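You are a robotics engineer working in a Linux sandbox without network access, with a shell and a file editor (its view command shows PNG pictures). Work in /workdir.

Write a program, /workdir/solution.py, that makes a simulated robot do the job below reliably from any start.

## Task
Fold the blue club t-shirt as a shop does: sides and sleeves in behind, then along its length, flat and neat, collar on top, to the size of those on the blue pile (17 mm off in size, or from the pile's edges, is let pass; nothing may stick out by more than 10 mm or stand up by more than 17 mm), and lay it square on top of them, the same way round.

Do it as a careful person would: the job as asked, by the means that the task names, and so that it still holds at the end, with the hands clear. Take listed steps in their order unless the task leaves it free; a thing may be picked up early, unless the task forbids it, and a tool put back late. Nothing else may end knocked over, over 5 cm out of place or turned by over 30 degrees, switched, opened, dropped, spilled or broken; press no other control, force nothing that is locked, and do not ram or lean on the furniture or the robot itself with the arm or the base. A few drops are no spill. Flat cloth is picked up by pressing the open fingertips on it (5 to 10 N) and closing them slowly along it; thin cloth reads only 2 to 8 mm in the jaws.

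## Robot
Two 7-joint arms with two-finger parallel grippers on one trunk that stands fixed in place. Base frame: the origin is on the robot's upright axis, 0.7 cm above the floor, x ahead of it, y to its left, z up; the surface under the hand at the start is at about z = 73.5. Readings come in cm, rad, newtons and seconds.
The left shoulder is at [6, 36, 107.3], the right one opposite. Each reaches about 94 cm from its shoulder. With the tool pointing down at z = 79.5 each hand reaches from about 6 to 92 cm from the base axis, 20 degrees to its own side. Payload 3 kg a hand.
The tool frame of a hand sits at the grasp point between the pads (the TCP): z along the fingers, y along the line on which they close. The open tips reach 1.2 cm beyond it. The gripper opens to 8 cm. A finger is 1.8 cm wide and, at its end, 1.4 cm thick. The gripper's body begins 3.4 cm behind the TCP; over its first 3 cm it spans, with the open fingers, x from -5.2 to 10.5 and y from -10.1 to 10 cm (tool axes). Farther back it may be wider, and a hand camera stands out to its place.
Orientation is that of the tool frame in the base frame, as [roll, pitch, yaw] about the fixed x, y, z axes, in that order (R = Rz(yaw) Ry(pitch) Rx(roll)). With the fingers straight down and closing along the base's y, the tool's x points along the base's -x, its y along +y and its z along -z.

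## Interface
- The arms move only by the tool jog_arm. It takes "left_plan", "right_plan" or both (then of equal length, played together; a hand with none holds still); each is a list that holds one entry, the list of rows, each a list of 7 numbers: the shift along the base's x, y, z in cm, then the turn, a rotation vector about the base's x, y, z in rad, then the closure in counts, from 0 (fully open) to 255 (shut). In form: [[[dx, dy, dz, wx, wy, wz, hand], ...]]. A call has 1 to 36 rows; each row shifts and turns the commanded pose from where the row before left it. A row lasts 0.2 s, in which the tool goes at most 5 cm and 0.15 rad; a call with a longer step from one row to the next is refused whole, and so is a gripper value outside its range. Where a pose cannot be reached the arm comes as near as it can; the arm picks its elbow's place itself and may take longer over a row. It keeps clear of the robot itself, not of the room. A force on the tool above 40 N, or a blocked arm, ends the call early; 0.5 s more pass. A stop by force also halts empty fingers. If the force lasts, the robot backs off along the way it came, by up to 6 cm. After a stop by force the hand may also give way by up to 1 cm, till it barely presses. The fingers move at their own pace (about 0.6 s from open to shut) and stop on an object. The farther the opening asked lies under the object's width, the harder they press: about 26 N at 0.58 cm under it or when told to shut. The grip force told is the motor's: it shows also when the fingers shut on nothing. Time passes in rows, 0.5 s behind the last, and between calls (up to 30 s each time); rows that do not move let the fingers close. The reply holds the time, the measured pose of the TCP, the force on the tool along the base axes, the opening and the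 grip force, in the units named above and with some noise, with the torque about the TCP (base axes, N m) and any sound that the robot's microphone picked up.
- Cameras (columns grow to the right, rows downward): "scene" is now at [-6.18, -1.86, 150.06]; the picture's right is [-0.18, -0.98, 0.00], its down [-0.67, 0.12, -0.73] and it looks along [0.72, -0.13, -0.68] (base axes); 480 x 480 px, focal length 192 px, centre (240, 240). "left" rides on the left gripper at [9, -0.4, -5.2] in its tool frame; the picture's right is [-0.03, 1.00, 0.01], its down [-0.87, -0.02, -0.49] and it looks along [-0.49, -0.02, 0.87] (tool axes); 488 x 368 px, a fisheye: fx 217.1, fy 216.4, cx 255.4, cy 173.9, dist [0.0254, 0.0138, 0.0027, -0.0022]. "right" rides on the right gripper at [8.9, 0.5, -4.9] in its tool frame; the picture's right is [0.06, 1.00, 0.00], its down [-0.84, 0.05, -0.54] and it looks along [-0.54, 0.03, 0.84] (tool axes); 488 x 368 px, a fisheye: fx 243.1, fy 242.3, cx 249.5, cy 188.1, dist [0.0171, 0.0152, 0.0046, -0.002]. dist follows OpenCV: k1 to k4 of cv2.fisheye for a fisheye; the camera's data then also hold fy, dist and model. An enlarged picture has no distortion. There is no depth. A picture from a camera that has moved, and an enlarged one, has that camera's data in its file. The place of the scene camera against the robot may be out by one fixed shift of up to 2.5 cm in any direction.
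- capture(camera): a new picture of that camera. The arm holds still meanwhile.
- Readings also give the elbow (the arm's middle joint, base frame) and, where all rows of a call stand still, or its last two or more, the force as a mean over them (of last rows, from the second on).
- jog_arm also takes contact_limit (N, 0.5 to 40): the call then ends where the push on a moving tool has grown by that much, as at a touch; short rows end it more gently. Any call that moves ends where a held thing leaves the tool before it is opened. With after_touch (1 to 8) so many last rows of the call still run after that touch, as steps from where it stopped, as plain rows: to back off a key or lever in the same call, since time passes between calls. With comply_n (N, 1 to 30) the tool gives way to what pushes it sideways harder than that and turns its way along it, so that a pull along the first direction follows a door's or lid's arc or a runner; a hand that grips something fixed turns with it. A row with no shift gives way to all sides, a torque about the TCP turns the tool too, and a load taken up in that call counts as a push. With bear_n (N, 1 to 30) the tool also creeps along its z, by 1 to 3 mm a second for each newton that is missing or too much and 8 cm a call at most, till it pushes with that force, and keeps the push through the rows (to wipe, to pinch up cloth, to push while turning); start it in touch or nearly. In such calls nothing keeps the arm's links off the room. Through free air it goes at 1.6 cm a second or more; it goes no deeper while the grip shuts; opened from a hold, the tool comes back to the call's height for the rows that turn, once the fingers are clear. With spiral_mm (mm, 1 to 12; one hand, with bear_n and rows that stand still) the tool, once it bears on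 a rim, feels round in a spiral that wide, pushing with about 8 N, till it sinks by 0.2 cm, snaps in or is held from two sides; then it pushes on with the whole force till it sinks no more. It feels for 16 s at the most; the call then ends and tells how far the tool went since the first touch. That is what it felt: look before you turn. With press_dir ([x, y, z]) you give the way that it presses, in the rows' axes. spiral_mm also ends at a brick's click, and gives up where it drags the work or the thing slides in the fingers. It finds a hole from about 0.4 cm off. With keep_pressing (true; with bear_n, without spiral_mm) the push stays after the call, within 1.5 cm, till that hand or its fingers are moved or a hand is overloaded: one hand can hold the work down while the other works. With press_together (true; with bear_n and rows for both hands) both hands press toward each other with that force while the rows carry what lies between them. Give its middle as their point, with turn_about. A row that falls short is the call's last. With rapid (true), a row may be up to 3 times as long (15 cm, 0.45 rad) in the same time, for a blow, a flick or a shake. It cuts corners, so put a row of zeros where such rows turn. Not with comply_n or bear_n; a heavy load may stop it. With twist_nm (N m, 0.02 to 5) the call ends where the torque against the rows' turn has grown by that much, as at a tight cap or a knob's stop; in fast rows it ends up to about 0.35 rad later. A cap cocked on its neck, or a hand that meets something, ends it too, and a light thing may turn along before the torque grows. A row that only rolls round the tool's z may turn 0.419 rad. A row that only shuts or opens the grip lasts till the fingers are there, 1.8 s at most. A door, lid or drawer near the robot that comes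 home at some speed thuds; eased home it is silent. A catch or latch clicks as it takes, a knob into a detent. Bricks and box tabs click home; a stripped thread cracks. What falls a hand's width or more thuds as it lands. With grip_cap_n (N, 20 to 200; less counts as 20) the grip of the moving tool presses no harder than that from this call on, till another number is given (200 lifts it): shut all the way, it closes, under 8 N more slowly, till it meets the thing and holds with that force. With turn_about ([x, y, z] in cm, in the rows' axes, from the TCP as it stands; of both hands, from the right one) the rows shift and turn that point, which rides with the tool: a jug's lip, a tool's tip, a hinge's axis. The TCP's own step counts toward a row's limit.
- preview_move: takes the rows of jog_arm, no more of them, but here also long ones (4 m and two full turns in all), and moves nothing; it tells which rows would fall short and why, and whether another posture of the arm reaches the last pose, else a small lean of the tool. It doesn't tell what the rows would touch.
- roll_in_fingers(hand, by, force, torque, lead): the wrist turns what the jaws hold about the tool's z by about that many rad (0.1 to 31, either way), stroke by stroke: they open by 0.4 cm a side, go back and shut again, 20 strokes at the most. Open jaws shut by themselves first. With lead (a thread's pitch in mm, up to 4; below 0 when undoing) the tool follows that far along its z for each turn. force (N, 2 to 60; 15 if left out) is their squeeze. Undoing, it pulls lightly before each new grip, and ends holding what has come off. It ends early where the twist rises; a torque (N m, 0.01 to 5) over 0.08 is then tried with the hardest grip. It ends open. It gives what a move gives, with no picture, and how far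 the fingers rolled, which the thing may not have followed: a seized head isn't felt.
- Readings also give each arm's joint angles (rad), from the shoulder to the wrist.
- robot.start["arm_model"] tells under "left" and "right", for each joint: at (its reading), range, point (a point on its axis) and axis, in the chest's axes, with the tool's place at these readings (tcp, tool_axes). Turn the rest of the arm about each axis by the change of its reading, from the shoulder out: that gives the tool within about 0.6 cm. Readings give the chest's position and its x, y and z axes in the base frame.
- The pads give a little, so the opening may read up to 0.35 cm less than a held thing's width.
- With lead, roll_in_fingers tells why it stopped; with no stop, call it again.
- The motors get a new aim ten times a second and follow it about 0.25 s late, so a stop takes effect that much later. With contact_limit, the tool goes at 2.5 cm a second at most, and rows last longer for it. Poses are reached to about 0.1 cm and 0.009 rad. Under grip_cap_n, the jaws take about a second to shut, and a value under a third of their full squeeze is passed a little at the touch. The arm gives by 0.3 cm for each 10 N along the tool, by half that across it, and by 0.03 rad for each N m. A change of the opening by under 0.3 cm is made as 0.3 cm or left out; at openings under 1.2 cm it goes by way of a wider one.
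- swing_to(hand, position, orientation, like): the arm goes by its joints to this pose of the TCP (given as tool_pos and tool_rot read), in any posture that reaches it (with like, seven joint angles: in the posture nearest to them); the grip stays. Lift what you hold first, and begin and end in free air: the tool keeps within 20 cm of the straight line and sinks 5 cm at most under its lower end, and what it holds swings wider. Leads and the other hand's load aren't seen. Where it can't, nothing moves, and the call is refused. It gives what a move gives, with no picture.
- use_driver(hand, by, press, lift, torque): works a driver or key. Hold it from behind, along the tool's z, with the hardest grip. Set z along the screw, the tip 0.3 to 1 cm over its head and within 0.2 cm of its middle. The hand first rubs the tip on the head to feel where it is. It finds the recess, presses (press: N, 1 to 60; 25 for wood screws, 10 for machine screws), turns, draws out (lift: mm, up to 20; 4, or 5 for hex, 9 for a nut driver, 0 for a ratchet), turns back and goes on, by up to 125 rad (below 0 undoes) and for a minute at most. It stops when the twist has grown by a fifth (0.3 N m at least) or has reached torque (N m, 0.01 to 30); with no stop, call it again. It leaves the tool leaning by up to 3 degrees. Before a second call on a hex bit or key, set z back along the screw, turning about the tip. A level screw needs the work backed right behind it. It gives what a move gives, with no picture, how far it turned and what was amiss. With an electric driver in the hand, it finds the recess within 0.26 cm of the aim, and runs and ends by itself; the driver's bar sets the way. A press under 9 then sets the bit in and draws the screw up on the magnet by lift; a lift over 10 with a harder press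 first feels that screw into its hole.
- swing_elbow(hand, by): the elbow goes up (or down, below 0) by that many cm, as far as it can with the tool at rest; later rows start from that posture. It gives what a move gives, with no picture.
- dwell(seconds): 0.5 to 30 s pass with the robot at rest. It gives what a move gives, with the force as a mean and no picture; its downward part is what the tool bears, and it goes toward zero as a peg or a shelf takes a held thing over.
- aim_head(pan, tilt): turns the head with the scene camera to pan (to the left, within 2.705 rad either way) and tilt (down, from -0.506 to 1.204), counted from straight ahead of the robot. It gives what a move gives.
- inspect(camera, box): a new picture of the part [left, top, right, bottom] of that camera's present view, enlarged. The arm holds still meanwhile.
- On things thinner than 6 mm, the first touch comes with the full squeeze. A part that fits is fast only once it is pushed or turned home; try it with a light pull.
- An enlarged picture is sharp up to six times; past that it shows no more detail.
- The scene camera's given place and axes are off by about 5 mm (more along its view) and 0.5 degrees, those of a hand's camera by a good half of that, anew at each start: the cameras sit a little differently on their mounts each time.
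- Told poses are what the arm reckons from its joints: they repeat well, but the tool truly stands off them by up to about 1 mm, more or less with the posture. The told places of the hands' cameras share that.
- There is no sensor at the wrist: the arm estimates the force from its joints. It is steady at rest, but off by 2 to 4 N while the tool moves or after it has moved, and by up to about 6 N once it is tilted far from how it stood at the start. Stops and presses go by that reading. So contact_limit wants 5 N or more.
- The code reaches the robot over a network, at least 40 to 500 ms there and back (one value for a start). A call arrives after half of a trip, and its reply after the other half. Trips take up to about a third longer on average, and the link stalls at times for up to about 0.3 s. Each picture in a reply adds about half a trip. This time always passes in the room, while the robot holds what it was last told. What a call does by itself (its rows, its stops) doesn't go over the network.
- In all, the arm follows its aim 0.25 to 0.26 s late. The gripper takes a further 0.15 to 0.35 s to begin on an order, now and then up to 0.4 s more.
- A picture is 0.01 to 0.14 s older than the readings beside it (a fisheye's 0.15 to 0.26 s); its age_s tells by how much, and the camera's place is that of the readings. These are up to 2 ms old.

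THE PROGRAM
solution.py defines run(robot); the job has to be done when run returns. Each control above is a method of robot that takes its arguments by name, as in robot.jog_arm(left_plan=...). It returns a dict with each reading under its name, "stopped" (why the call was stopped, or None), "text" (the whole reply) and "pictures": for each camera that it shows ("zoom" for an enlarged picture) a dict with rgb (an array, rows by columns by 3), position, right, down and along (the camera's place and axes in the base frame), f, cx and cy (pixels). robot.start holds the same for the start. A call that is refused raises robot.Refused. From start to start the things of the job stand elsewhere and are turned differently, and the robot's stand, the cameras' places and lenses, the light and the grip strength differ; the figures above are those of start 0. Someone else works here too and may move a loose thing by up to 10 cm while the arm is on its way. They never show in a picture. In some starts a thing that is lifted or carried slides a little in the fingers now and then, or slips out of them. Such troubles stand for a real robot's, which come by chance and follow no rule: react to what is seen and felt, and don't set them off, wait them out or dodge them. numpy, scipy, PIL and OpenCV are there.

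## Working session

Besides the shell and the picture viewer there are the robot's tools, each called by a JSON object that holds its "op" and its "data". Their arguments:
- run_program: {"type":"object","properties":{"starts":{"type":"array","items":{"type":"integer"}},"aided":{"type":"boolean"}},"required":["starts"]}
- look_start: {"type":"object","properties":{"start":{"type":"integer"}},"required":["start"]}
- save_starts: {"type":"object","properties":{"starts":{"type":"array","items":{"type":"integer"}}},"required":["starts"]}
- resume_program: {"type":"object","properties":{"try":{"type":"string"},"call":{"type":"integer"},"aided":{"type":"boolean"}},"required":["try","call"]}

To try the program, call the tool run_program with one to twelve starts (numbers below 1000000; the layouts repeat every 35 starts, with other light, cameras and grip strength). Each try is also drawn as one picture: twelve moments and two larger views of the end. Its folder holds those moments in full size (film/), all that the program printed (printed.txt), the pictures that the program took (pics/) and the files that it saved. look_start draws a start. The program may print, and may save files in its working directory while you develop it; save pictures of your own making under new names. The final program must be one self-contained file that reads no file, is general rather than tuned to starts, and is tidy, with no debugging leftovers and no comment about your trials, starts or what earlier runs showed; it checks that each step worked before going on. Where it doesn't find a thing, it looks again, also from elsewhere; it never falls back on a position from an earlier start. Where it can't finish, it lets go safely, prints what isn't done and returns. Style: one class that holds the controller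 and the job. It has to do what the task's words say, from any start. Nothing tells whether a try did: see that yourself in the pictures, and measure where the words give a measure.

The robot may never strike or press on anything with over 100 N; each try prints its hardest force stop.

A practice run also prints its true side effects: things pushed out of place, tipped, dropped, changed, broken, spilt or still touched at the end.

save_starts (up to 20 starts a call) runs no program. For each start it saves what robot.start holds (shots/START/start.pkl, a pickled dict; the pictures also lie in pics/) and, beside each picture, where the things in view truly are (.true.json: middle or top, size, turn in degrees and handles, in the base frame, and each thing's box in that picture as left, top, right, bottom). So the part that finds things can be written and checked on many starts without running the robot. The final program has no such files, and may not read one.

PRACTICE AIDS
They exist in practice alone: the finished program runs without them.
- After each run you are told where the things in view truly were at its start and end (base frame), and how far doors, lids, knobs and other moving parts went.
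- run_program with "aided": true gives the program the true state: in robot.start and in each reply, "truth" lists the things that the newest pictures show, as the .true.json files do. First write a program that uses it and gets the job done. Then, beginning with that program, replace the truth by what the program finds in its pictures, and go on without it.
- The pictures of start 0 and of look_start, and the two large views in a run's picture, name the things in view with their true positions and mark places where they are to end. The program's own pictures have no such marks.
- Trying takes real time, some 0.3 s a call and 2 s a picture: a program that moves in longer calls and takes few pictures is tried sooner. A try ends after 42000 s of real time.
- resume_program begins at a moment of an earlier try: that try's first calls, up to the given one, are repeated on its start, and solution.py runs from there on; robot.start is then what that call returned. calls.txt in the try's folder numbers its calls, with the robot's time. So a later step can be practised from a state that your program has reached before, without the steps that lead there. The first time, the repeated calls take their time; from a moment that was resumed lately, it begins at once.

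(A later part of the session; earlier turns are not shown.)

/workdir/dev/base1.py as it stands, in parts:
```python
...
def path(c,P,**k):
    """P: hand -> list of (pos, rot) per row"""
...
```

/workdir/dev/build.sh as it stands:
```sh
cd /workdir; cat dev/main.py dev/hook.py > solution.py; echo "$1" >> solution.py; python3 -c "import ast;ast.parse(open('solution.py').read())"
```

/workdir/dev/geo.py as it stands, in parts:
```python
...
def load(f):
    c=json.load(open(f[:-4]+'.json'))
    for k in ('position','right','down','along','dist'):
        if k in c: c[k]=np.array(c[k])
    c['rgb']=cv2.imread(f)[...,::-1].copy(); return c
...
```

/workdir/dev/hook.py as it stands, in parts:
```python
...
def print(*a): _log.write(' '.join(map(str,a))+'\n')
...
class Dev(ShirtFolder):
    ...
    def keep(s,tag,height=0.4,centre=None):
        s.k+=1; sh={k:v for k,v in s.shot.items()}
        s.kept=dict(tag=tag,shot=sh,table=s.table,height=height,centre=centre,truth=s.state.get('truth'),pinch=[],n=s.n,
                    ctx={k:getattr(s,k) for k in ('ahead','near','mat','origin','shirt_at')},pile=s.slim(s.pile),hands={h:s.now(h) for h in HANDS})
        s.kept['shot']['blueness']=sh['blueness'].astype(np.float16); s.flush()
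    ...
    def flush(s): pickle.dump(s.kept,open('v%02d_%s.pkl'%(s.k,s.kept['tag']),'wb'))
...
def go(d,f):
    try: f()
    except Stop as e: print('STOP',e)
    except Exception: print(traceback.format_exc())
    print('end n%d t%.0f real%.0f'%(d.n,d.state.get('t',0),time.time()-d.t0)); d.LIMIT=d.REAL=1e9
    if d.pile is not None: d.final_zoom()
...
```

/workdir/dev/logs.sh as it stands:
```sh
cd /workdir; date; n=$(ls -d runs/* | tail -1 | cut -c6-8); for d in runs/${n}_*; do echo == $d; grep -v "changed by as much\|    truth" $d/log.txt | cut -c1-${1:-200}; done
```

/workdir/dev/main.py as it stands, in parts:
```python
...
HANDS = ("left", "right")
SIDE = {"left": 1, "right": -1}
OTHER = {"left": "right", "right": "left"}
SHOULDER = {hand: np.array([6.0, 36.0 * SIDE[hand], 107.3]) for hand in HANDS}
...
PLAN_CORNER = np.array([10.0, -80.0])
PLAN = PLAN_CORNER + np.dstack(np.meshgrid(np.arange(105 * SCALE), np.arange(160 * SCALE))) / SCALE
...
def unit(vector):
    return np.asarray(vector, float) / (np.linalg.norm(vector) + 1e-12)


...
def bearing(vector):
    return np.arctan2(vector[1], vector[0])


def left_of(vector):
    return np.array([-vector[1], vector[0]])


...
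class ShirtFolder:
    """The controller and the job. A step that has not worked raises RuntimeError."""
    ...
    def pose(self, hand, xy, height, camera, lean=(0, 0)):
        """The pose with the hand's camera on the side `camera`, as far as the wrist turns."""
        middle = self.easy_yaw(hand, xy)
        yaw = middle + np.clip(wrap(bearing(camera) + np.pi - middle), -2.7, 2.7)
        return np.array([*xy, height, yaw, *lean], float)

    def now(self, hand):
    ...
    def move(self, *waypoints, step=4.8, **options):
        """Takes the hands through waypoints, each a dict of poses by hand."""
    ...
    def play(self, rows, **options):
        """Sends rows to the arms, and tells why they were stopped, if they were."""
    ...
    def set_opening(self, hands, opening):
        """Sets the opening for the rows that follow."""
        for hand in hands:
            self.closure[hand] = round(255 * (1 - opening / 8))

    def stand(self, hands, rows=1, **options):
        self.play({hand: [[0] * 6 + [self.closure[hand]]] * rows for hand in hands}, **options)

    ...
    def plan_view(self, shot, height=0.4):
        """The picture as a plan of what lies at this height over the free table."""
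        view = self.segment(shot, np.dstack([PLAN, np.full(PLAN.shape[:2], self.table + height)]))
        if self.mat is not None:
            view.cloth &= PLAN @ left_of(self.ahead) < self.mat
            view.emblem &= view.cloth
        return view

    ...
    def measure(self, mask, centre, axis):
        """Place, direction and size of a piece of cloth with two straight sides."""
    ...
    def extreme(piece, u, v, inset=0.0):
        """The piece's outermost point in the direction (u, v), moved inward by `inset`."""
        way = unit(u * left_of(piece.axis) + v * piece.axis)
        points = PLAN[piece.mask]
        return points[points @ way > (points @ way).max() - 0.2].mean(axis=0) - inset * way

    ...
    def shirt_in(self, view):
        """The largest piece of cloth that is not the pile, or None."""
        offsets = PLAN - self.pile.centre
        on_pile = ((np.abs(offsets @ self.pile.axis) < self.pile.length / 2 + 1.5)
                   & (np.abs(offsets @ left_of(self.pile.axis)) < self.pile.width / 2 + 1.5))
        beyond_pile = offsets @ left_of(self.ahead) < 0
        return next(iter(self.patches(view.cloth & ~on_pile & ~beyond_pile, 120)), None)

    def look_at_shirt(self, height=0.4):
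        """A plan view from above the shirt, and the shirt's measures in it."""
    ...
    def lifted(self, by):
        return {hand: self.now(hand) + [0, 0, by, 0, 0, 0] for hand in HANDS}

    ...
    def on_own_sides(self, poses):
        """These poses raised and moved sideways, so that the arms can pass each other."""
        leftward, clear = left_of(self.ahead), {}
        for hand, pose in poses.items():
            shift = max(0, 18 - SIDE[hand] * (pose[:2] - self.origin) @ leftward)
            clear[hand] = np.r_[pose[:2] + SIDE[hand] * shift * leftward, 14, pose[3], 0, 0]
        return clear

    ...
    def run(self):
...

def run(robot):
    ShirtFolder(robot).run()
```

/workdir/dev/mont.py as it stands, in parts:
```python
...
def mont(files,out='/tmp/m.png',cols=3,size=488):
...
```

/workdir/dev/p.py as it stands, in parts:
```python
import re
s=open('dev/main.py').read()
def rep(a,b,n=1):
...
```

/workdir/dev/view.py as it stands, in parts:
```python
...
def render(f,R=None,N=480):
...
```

View /tmp/m.png

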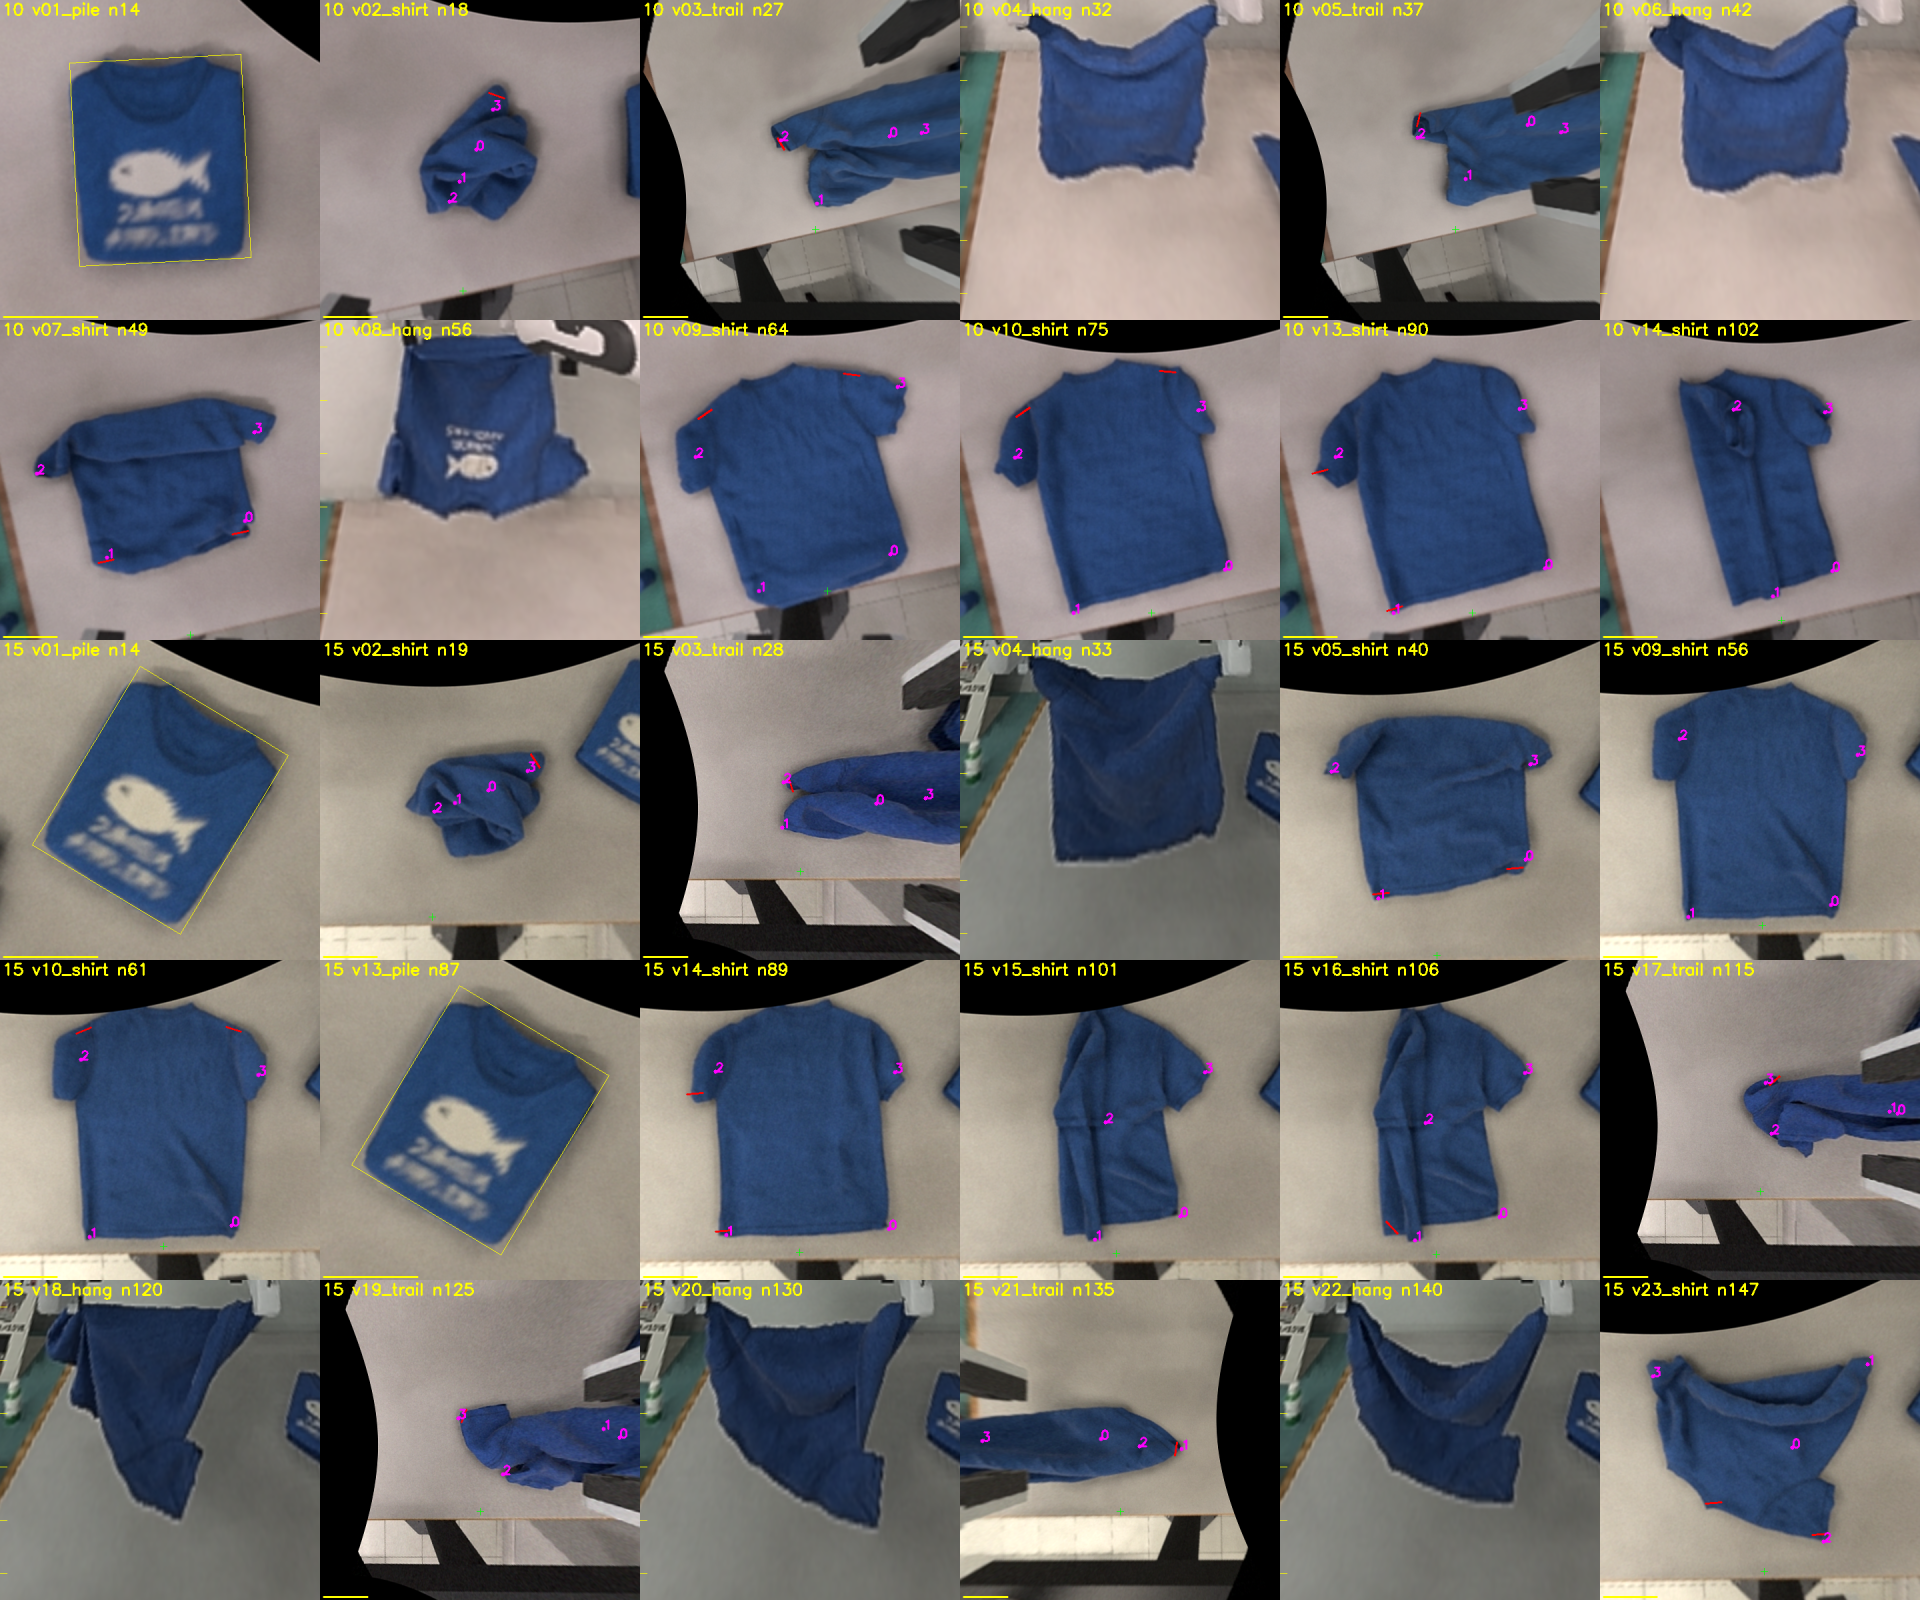

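```bash
cd /workdir
cat > dev/ld.py <<'EOF'
import sys,pickle,glob; sys.path.insert(0,'/workdir/dev')
from main import *; from mont import mont; from view import render
np.set_printoptions(precision=1,suppress=True,linewidth=200)
class _R:
    start={}
def ld(fn):
    d=pickle.load(open(fn,'rb')); d['shot']['blueness']=d['shot']['blueness'].astype(np.float32)
    f=ShirtFolder(_R); f.table=d['table']; vars(f).update(d['ctx']); f.pile=SimpleNamespace(**d['pile'])
    T=[t for t in d['truth'] or [] if t['name'].startswith('blue club')]; d['T']=T[0] if T else None
    return f,d
def shirt(fn):
    f,d=ld(fn); v=f.plan_view(d['shot'],d['height']); m=f.shirt_in(v); return f,d,v,f.measure(m,PLAN[m].mean(0),f.ahead)
def uv(p,x): x=np.asarray(x)[...,:2]-p.foot; return np.stack([x@left_of(p.axis),x@p.axis],-1)
EOF
cat > /tmp/a.py <<'EOF'
exec(open('dev/ld.py').read())
fs=['runs/019_start10/v09_shirt.pkl','runs/019_start10/v13_shirt.pkl','runs/019_start15/v09_shirt.pkl','runs/019_start15/v14_shirt.pkl']
for fn in fs:
    f,d,v,p=shirt(fn); print(p.length,p.width,uv(p,d['T']['own_corners']).round(1).tolist(),{k:x for k,x in d['T'].items() if k not in('own_corners','box','name')})
    c=max(cv2.findContours(p.mask.astype(np.uint8),0,1)[0],key=len); print(uv(p,PLAN_CORNER+cv2.approxPolyDP(c,3,True)[:,0]/5).round(1).tolist())
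f,d=ld('runs/019_start15/v01_pile.pkl'); print(d['table'],[t for t in d['truth'] if 'folded' in t['name']])
mont([render(x,27,700) for x in fs[:1]+['runs/019_start10/v14_shirt.pkl']],cols=2,size=700)
EOF
python3 /tmp/a.py
```

```text
42.96 32.0 [[-12.5, 4.0], [13.0, 3.7], [18.0, 31.0], [-21.9, 34.0]] {'centre': [60.9, 1.6, 74.8], 'corners': [[69.9, 22.8, 76.3], [38.0, 10.9, 74.6], [43.7, -16.8, 75.1], [77.7, -18.2, 75.4]], 'top_z': 77.2, 'lies_open': 0.92, 'neck': [79.7, 7.4, 74.4]}
[[-14.5, 2.0], [-12.1, 0.8], [8.5, -1.2], [14.8, 2.5], [16.9, 24.2], [21.0, 24.9], [21.9, 26.2], [20.0, 36.4], [6.0, 42.6], [1.0, 41.9], [-3.9, 43.1], [-15.4, 38.8], [-23.4, 33.8], [-22.3, 29.7], [-19.4, 25.9], [-15.5, 25.3], [-15.9, 4.3]]
43.760000000000005 31.5 [[-14.3, 0.5], [15.3, -0.0], [18.0, 31.0], [-17.6, 30.6]] {'centre': [65.7, 2.2, 74.8], 'corners': [[85.2, -9.8, 74.4], [74.3, 23.4, 74.6], [40.2, 11.0, 75.9], [48.4, -18.9, 74.4]], 'top_z': 77.1, 'lies_open': 0.92, 'neck': [84.7, 7.8, 74.4]}
[[-15.1, 1.1], [-13.6, 0.2], [15.4, 0.1], [15.3, 25.4], [19.4, 25.7], [22.2, 29.2], [18.0, 36.7], [13.9, 39.7], [5.1, 43.8], [1.5, 42.4], [-4.7, 43.8], [-16.6, 38.0], [-18.2, 35.1], [-19.5, 26.8], [-19.0, 25.7], [-17.2, 26.0], [-15.9, 25.1]]
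43.46 31.599999999999998 [[-12.6, 2.0], [14.2, 0.6], [14.8, 33.9], [-18.4, 30.0]] {'centre': [59.3, 7.5, 75.1], 'corners': [[74.0, -8.0, 76.0], [73.4, 26.5, 75.7], [36.7, 21.7, 75.5], [37.4, -6.1, 75.4]], 'top_z': 78.1, 'lies_open': 0.9, 'neck': [79.0, 7.3, 74.7]}
[[-16.8, 38.2], [-19.9, 33.7], [-20.1, 31.9], [-19.8, 28.9], [-16.2, 24.6], [-14.9, 6.2], [-13.3, 0.1], [14.5, 0.3], [15.8, 25.4], [19.9, 27.3], [19.0, 37.5], [8.6, 42.6], [2.2, 43.4], [-3.4, 42.8], [-6.0, 43.7]]
43.46000000000001 31.4 [[-15.5, 0.3], [15.0, 0.9], [15.2, 31.7], [-18.3, 29.6]] {'centre': [60.8, 7.1, 75.0], 'corners': [[77.3, -7.3, 75.3], [75.2, 24.0, 75.2], [38.0, 22.7, 74.9], [39.4, -8.9, 75.2]], 'top_z': 76.9, 'lies_open': 0.91, 'neck': [80.8, 6.8, 74.7]}
[[-15.8, 38.6], [-18.9, 33.6], [-20.0, 28.1], [-15.1, 23.6], [-15.8, 7.5], [-15.0, 1.0], [-13.8, 0.2], [-2.1, -0.1], [16.0, 1.2], [15.2, 25.0], [15.9, 26.4], [19.2, 26.2], [19.9, 27.2], [19.2, 33.2], [17.1, 37.1], [14.6, 39.1], [5.6, 42.8], [-2.8, 42.7], [-6.1, 43.7]]
74.57 [{'name': 'folded club t-shirt', 'centre': [69.3, -31.5, 77.5], 'corners': [[81.7, -28.2, 78.0], [63.2, -19.7, 77.7], [55.9, -31.5, 77.7], [71.9, -44.0, 78.1]], 'top_z': 78.5}, {'name': 'folded club t-shirt', 'centre': [68.5, -31.7, 75.5], 'corners': [[81.0, -29.0, 76.2], [63.0, -19.7, 75.8], [55.1, -31.2, 75.7], [70.5, -44.3, 76.1]], 'top_z': 76.5}]
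```

View /tmp/m.png

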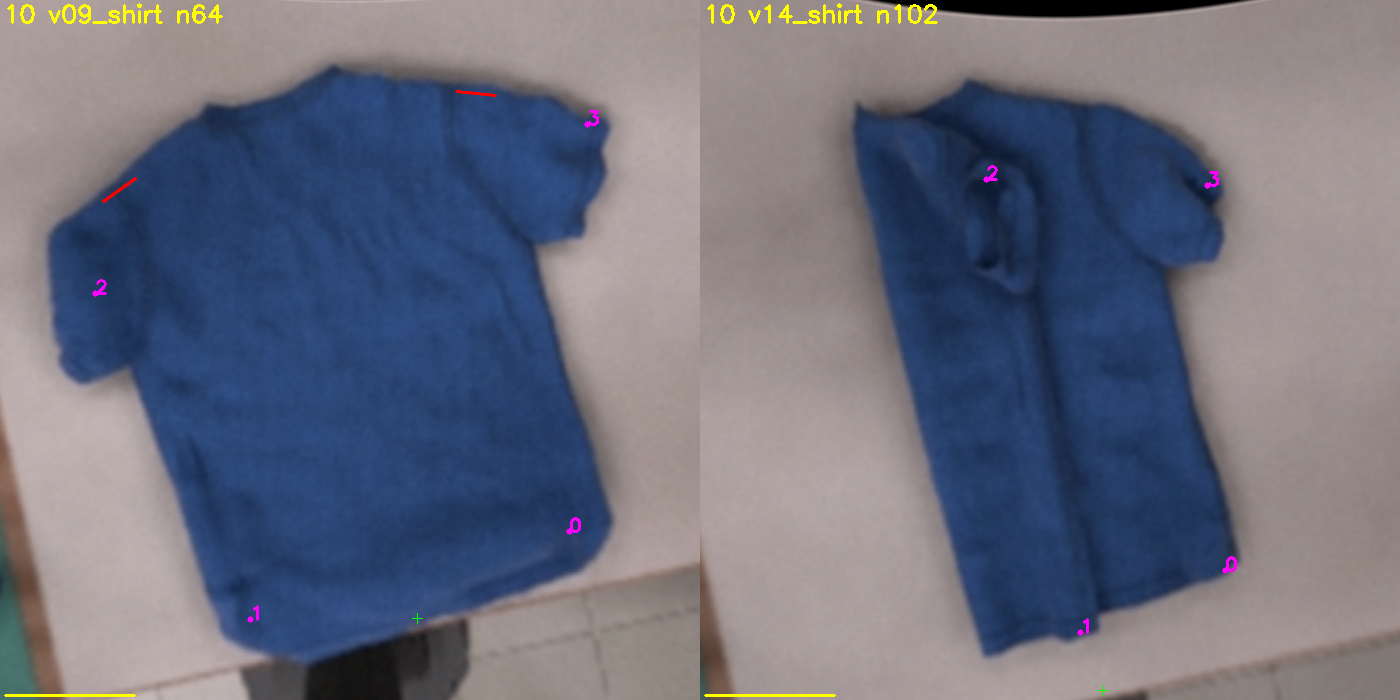

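```bash
cd /workdir && cat > dev/res.py <<'EOF'
# usage: res.py ctx.pkl < body   -> builds solution.py that restores ctx and runs body(d)
import sys,pickle,numpy as np,textwrap
d=pickle.load(open(sys.argv[1],'rb'))
L=lambda v: 'np.array(%r)'%v.tolist() if isinstance(v,np.ndarray) else repr(float(v))
s=open('dev/main.py').read()+open('dev/hook.py').read()
s+='def body(d):\n'+textwrap.indent(sys.stdin.read(),'    ')
s+='\ndef run(robot):\n    d=Dev(robot); d.table=%r\n'%float(d['table'])
for k,v in d['ctx'].items(): s+='    d.%s=%s\n'%(k,L(v))
if 'wall' not in d['ctx']: s+='    d.wall=d.mat-100\n'
s+='    d.pile=SimpleNamespace(%s)\n'%','.join('%s=%s'%(k,L(v)) for k,v in d['pile'].items())
s+='''    d.state.setdefault('arm_model',{h:{'range':[[-3.648,2.077]]*7} for h in HANDS})
    for h in HANDS: d.closure[h]=255 if d.state[h+'_gripper_width']<1.5 else max(0,round(255*(1-d.state[h+'_gripper_width']/8)))
    go(d,lambda:body(d))
'''
open('solution.py','w').write(s)
EOF
sed -i "s/('ahead','near','mat','origin','shirt_at')/('ahead','near','mat','wall','origin','shirt_at')/" dev/hook.py
python3 dev/res.py runs/019_start15/v14_shirt.pkl <<'EOF'
def slide(far,shirt,dist):
    near,side=OTHER[far],SIDE[far]; cams={far:shirt.axis,near:-shirt.axis}
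    pts={far:d.extreme(shirt,side,0.4,1.8),near:d.extreme(shirt,side,-1,3)}
    g={h:d.pose(h,pts[h],1.9,cams[h]) for h in pts}; d.kept['pinch']+=list(g.values()); d.flush()
    up=lambda z:{h:g[h]+[0,0,z,0,0,0] for h in g}
    d.set_opening(HANDS,0.5)
    d.move(d.on_own_sides(g),up(8),up(2),up(.7),up(0))
    d.stand(HANDS,2,bear_n=5)
    print([(d.now(h)[2],d.state[h+'_force']) for h in HANDS])
    n=int(dist/1.2); w=side*left_of(shirt.axis)*dist/n
    d.play({h:[[*w,0,0,0,0,d.closure[h]]]*n for h in HANDS},bear_n=5)
    print([(d.now(h)[2],d.state[h+'_force']) for h in HANDS])
    d.move(d.lifted(6),d.on_own_sides(d.lifted(0)))
v,s=d.look_at_shirt()
slide('left',s,10); d.shirt_at=d.shirt_at+10*left_of(d.ahead)
v,s=d.look_at_shirt()
slide('right',s,12); d.shirt_at=d.shirt_at-12*left_of(d.ahead)
v,s=d.look_at_shirt()
EOF
```

```text
(no output)
```

{"op": "resume_program", "data": {"try": "019_start15", "call": 89, "aided": true}}

```text
start 15: the program ran to its end; ended at 200 s after 18 calls; force stops 1, the hardest at 40 N; side effects: none; picture: runs/020_start15/film.png
truly, at the start (base frame, cm): blue club t-shirt middle [57.1, -1.8, 77.1], its own corners (two of the hem, then the upper outer ends) [[58.8, -2.7, 74.6], [56.4, 3.5, 74.6], [54.8, 7.4, 75.0], [62.4, -10.1, 74.6]], the middle of its top edge [59.0, 9.6, 74.6], 24% lying open; folded club t-shirt middle [69.3, -31.5, 77.5]; folded club t-shirt middle [68.5, -31.7, 75.5]; pink leader spool middle [54.3, 46.6, 76.4], turned -91.0 degrees; green cleaner bottle middle [68.9, 49.1, 79.1], turned -149.0 degrees; blue washer tub middle [37.7, 45.9, 76.5], turned -68.0 degrees; red spare spool middle [47.4, 52.8, 76.4], turned -111.0 degrees; white swab tube middle [63.7, 56.0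, 78.1], turned -60.0 degrees
truly, at the end (base frame, cm): blue club t-shirt middle [58.8, 5.8, 74.8], its own corners (two of the hem, then the upper outer ends) [[39.5, -12.9, 75.0], [34.8, 17.4, 75.0], [66.7, 30.7, 74.9], [70.1, -16.7, 74.6]], the middle of its top edge [78.3, 7.7, 74.7], 97% lying open; blue washer tub middle [37.7, 45.9, 76.5], turned -68.0 degrees; red spare spool middle [47.4, 52.8, 76.4], turned -111.0 degrees; pink leader spool middle [54.3, 46.6, 76.4], turned -91.0 degrees; yellow grease jar middle [45.2, 61.2, 76.5], turned -84.0 degrees; orange bearing carton middle [36.7, 61.5, 76.6], turned -36.0 degrees; purple wax stick middle [53.3, 59.2, 77.3], turned -140.0 degrees; white swab tube middle [63.7, 56.0, 78.1], turned -60.0 degrees; amber oil dropper middle [57.9, 63.4, 78.7], turned -143.0 degrees; green cleaner bottle middle [68.9, 49.1, 79.1], turned -149.0 degrees
```

```bash
cd /workdir && sh dev/logs.sh && python3 dev/view.py 3 480 runs/020*/v*.pkl
```

```text
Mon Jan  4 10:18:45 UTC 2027
== runs/020_start15
    look 2 c[59.9  7.8] a3.3 L43.5 W31.4 area 1376 hem/sh/flat 1 1 1 open 0.91 top 2.3
[(np.float64(1.720000000000013), [-0.2, 0.6, 1.2]), (np.float64(1.6800000000000068), [-0.7, 0.6, 1.1])]
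[(np.float64(1.6300000000000097), [0.3, -3.9, 6.1]), (np.float64(1.3800000000000097), [-0.6, -1.7, 4.9])]
    look 10 c[59.5 15.5] a1.7 L43.1 W31.8 area 1441 hem/sh/flat 1 1 0 open 0.95 top 1.7
[(np.float64(1.5100000000000051), [-0.3, -0.8, -1.2]), (np.float64(1.7900000000000063), [-3.6, 2.1, 2.0])]
[(np.float64(1.440000000000012), [0.6, 3.9, 5.9]), (np.float64(1.4000000000000057), [-2.5, 1.3, 5.6])]
    look 16 c[58.4  6.3] a10.4 L42.6 W32.0 area 1458 hem/sh/flat 1 1 0 open 0.97 top 1.6
end n16 t200 real78
```

View /tmp/m.png

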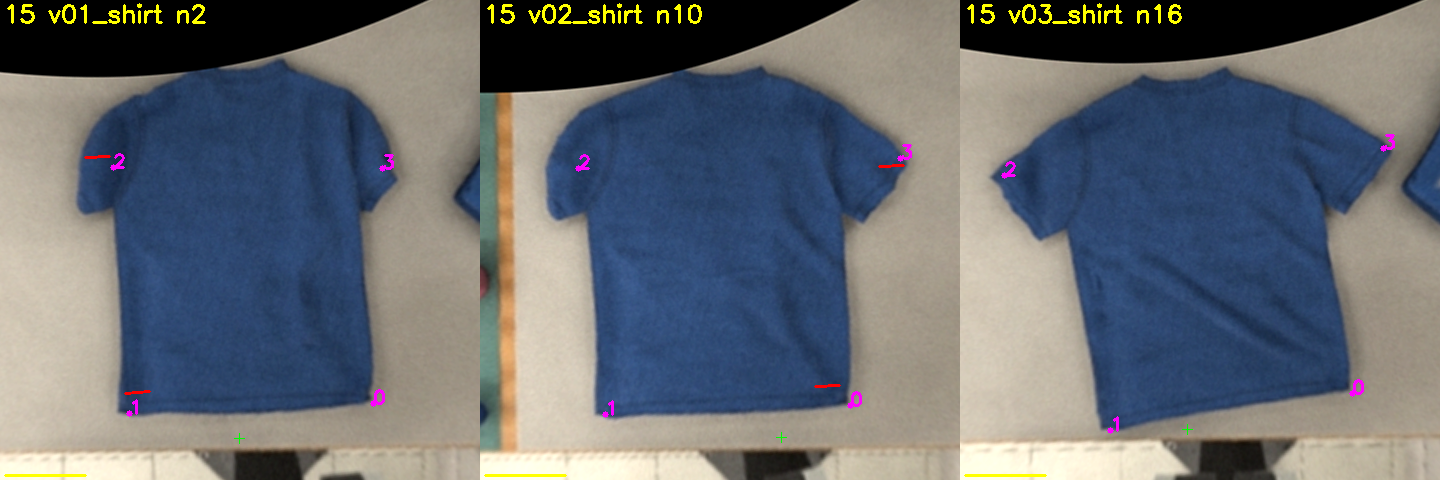

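```bash
cd /workdir
cat > dev/elb.py <<'EOF'
import sys,re,numpy as np
sys.path.insert(0,'dev'); from main import *
for fn in sys.argv[1:]:
    out=[]
    for l in open(fn):
        g=[np.array(x.split(),float) for x in re.findall(r'\[([^\]]*)\]',l)]; w=l.split(); s=w[0]+('s' if w[1]=='swing' else '')
        for h,(p,e,q) in zip(HANDS,(g[:3],g[3:])):
            wr=p[:2]-20.7*p[4:]-SHOULDER[h][:2]; s+=' %d/%d'%((e[:2]-SHOULDER[h][:2])@left_of(unit(wr)),np.degrees(p[3]-bearing(wr)))
        out.append(s+' w'+w[4])
    print(fn,' | '.join(out))
EOF
python3 dev/elb.py runs/019_start15/arm.txt | cut -c1-2600
```

```text
runs/019_start15/arm.txt 2 0/16 0/-16 w99 | 6 1/18 0/-16 w99 | 7 1/18 0/-16 w99 | 8 7/-110 0/-16 w99 | 9 7/-110 0/134 w24 | 11 7/-110 -1/136 w29 | 13 7/-110 0/133 w25 | 15 7/-104 0/139 w30 | 16s 4/-104 0/139 w30 | 18 4/-104 0/133 w27 | 20 4/-104 0/133 w27 | 21 4/-104 0/103 w32 | 23 4/-104 0/103 w33 | 24 4/-104 0/103 w33 | 25 4/-104 0/103 w33 | 26 4/-104 -1/41 w40 | 27 0/-69 0/74 w25 | 29 1/-40 0/74 w25 | 30 1/-40 0/74 w25 | 31 1/-40 0/74 w25 | 32 0/-78 0/61 w24 | 34 0/-83 0/70 w34 | 35 0/-83 0/70 w34 | 36 0/-83 0/70 w33 | 37 2/-104 0/139 w30 | 39 2/-104 -1/139 w32 | 41 2/29 1/-26 w34 | 43 4/29 1/-26 w37 | 44 3/29 1/-26 w37 | 45 3/29 1/-26 w37 | 46 1/10 1/-21 w34 | 48 2/26 0/-45 w38 | 49 2/26 0/-45 w38 | 50 -1/26 0/-44 w32 | 51 4/-104 0/134 w31 | 53 4/-104 0/135 w25 | 55 4/-104 0/135 w31 | 57 4/-104 0/135 w31 | 58 4/-104 0/135 w31 | 59 4/-104 -3/78 w18 | 60 4/-104 0/135 w32 | 62 0/-149 1/136 w36 | 64 0/-149 1/136 w37 | 65 0/-149 1/136 w37 | 66 0/-149 1/136 w37 | 67 0/-149 1/136 w37 | 68 0/-149 0/136 w36 | 69 0/-149 0/136 w36 | 70 0/-149 0/136 w36 | 71 3/-104 0/135 w31 | 73 0/-149 0/136 w36 | 75 0/-149 1/136 w37 | 76 0/-149 1/136 w37 | 77 0/-149 1/136 w37 | 78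 0/-139 0/121 w24 | 79 0/-149 0/137 w36 | 80 0/-149 0/137 w36 | 81 0/-149 0/137 w36 | 82 3/-104 0/134 w30 | 84 3/-104 0/136 w31 | 86 3/-104 0/135 w25 | 88 3/-104 0/135 w31 | 90 0/-169 0/-32 w28 | 91 0/-169 -3/-54 w44 | 93 0/-169 -3/-54 w47 | 94 0/-169 -2/-54 w47 | 95 0/-169 -2/-54 w47 | 96 0/-149 -6/-45 w39 | 97 0/-149 -6/-45 w39 | 98 0/-148 -5/-44 w34 | 99 0/-169 0/-32 w28 | 100 3/-104 -1/136 w31 | 102 3/-104 -1/136 w31 | 103 3/-104 -1/136 w30 | 104 3/-104 4/78 w26 | 105 3/-104 -1/137 w30 | 107 3/-104 -1/137 w30 | 108 3/-104 -1/-102 w42 | 110 3/-104 -1/-102 w45 | 111 3/-104 -1/-102 w45 | 112 3/-104 -1/-102 w45 | 113 3/-104 -2/41 w39 | 114 0/-69 0/74 w25 | 116 3/-107 0/74 w26 | 117 3/-107 0/74 w26 | 118 3/-107 0/74 w26 | 119 -1/-76 2/59 w26 | 121 -1/-76 2/59 w26 | 122 -1/-76 2/59 w26 | 123 3/-104 -2/40 w39 | 124 0/-69 0/74 w26 | 126 2/-82 0/74 w26 | 127 2/-82 0/74 w26 | 128 2/-82 0/74 w26 | 129 -1/-79 2/61 w26 | 131 -1/-79 2/61 w26 | 132 -1/-79 2/61 w26 | 133 2/-49 2/78 w23 | 134 0/-94 -1/54 w30 | 136 0/-94 -4/44 w33 | 137 0/-94 -4/44 w34 | 138 0/-94 -4/44 w34 | 139 -1/-79 2/61 w26 | 141 1/-83 -3/70 w30 | 142 1/-83 -3/70 w30 | 143 1/-83 -3/70 w30 | 144 1/-104 0/139 w30 | 146 1/-104 -2/134 w30 | 148 2/29 -2/-36 w32 | 150 5/29 -4/-37 w35 | 151 5/29 -4/-37 w35 | 152 5/29 -4/-37 w35 | 153 5/30 -4/-37 w35 | 154 3/29 -3/-36 w32 | 155 3/29 -2/-37 w32 | 156 -1/29 0/-37 w30 | 157 1/-104 -2/136 w31 | 159 2/24 -
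```

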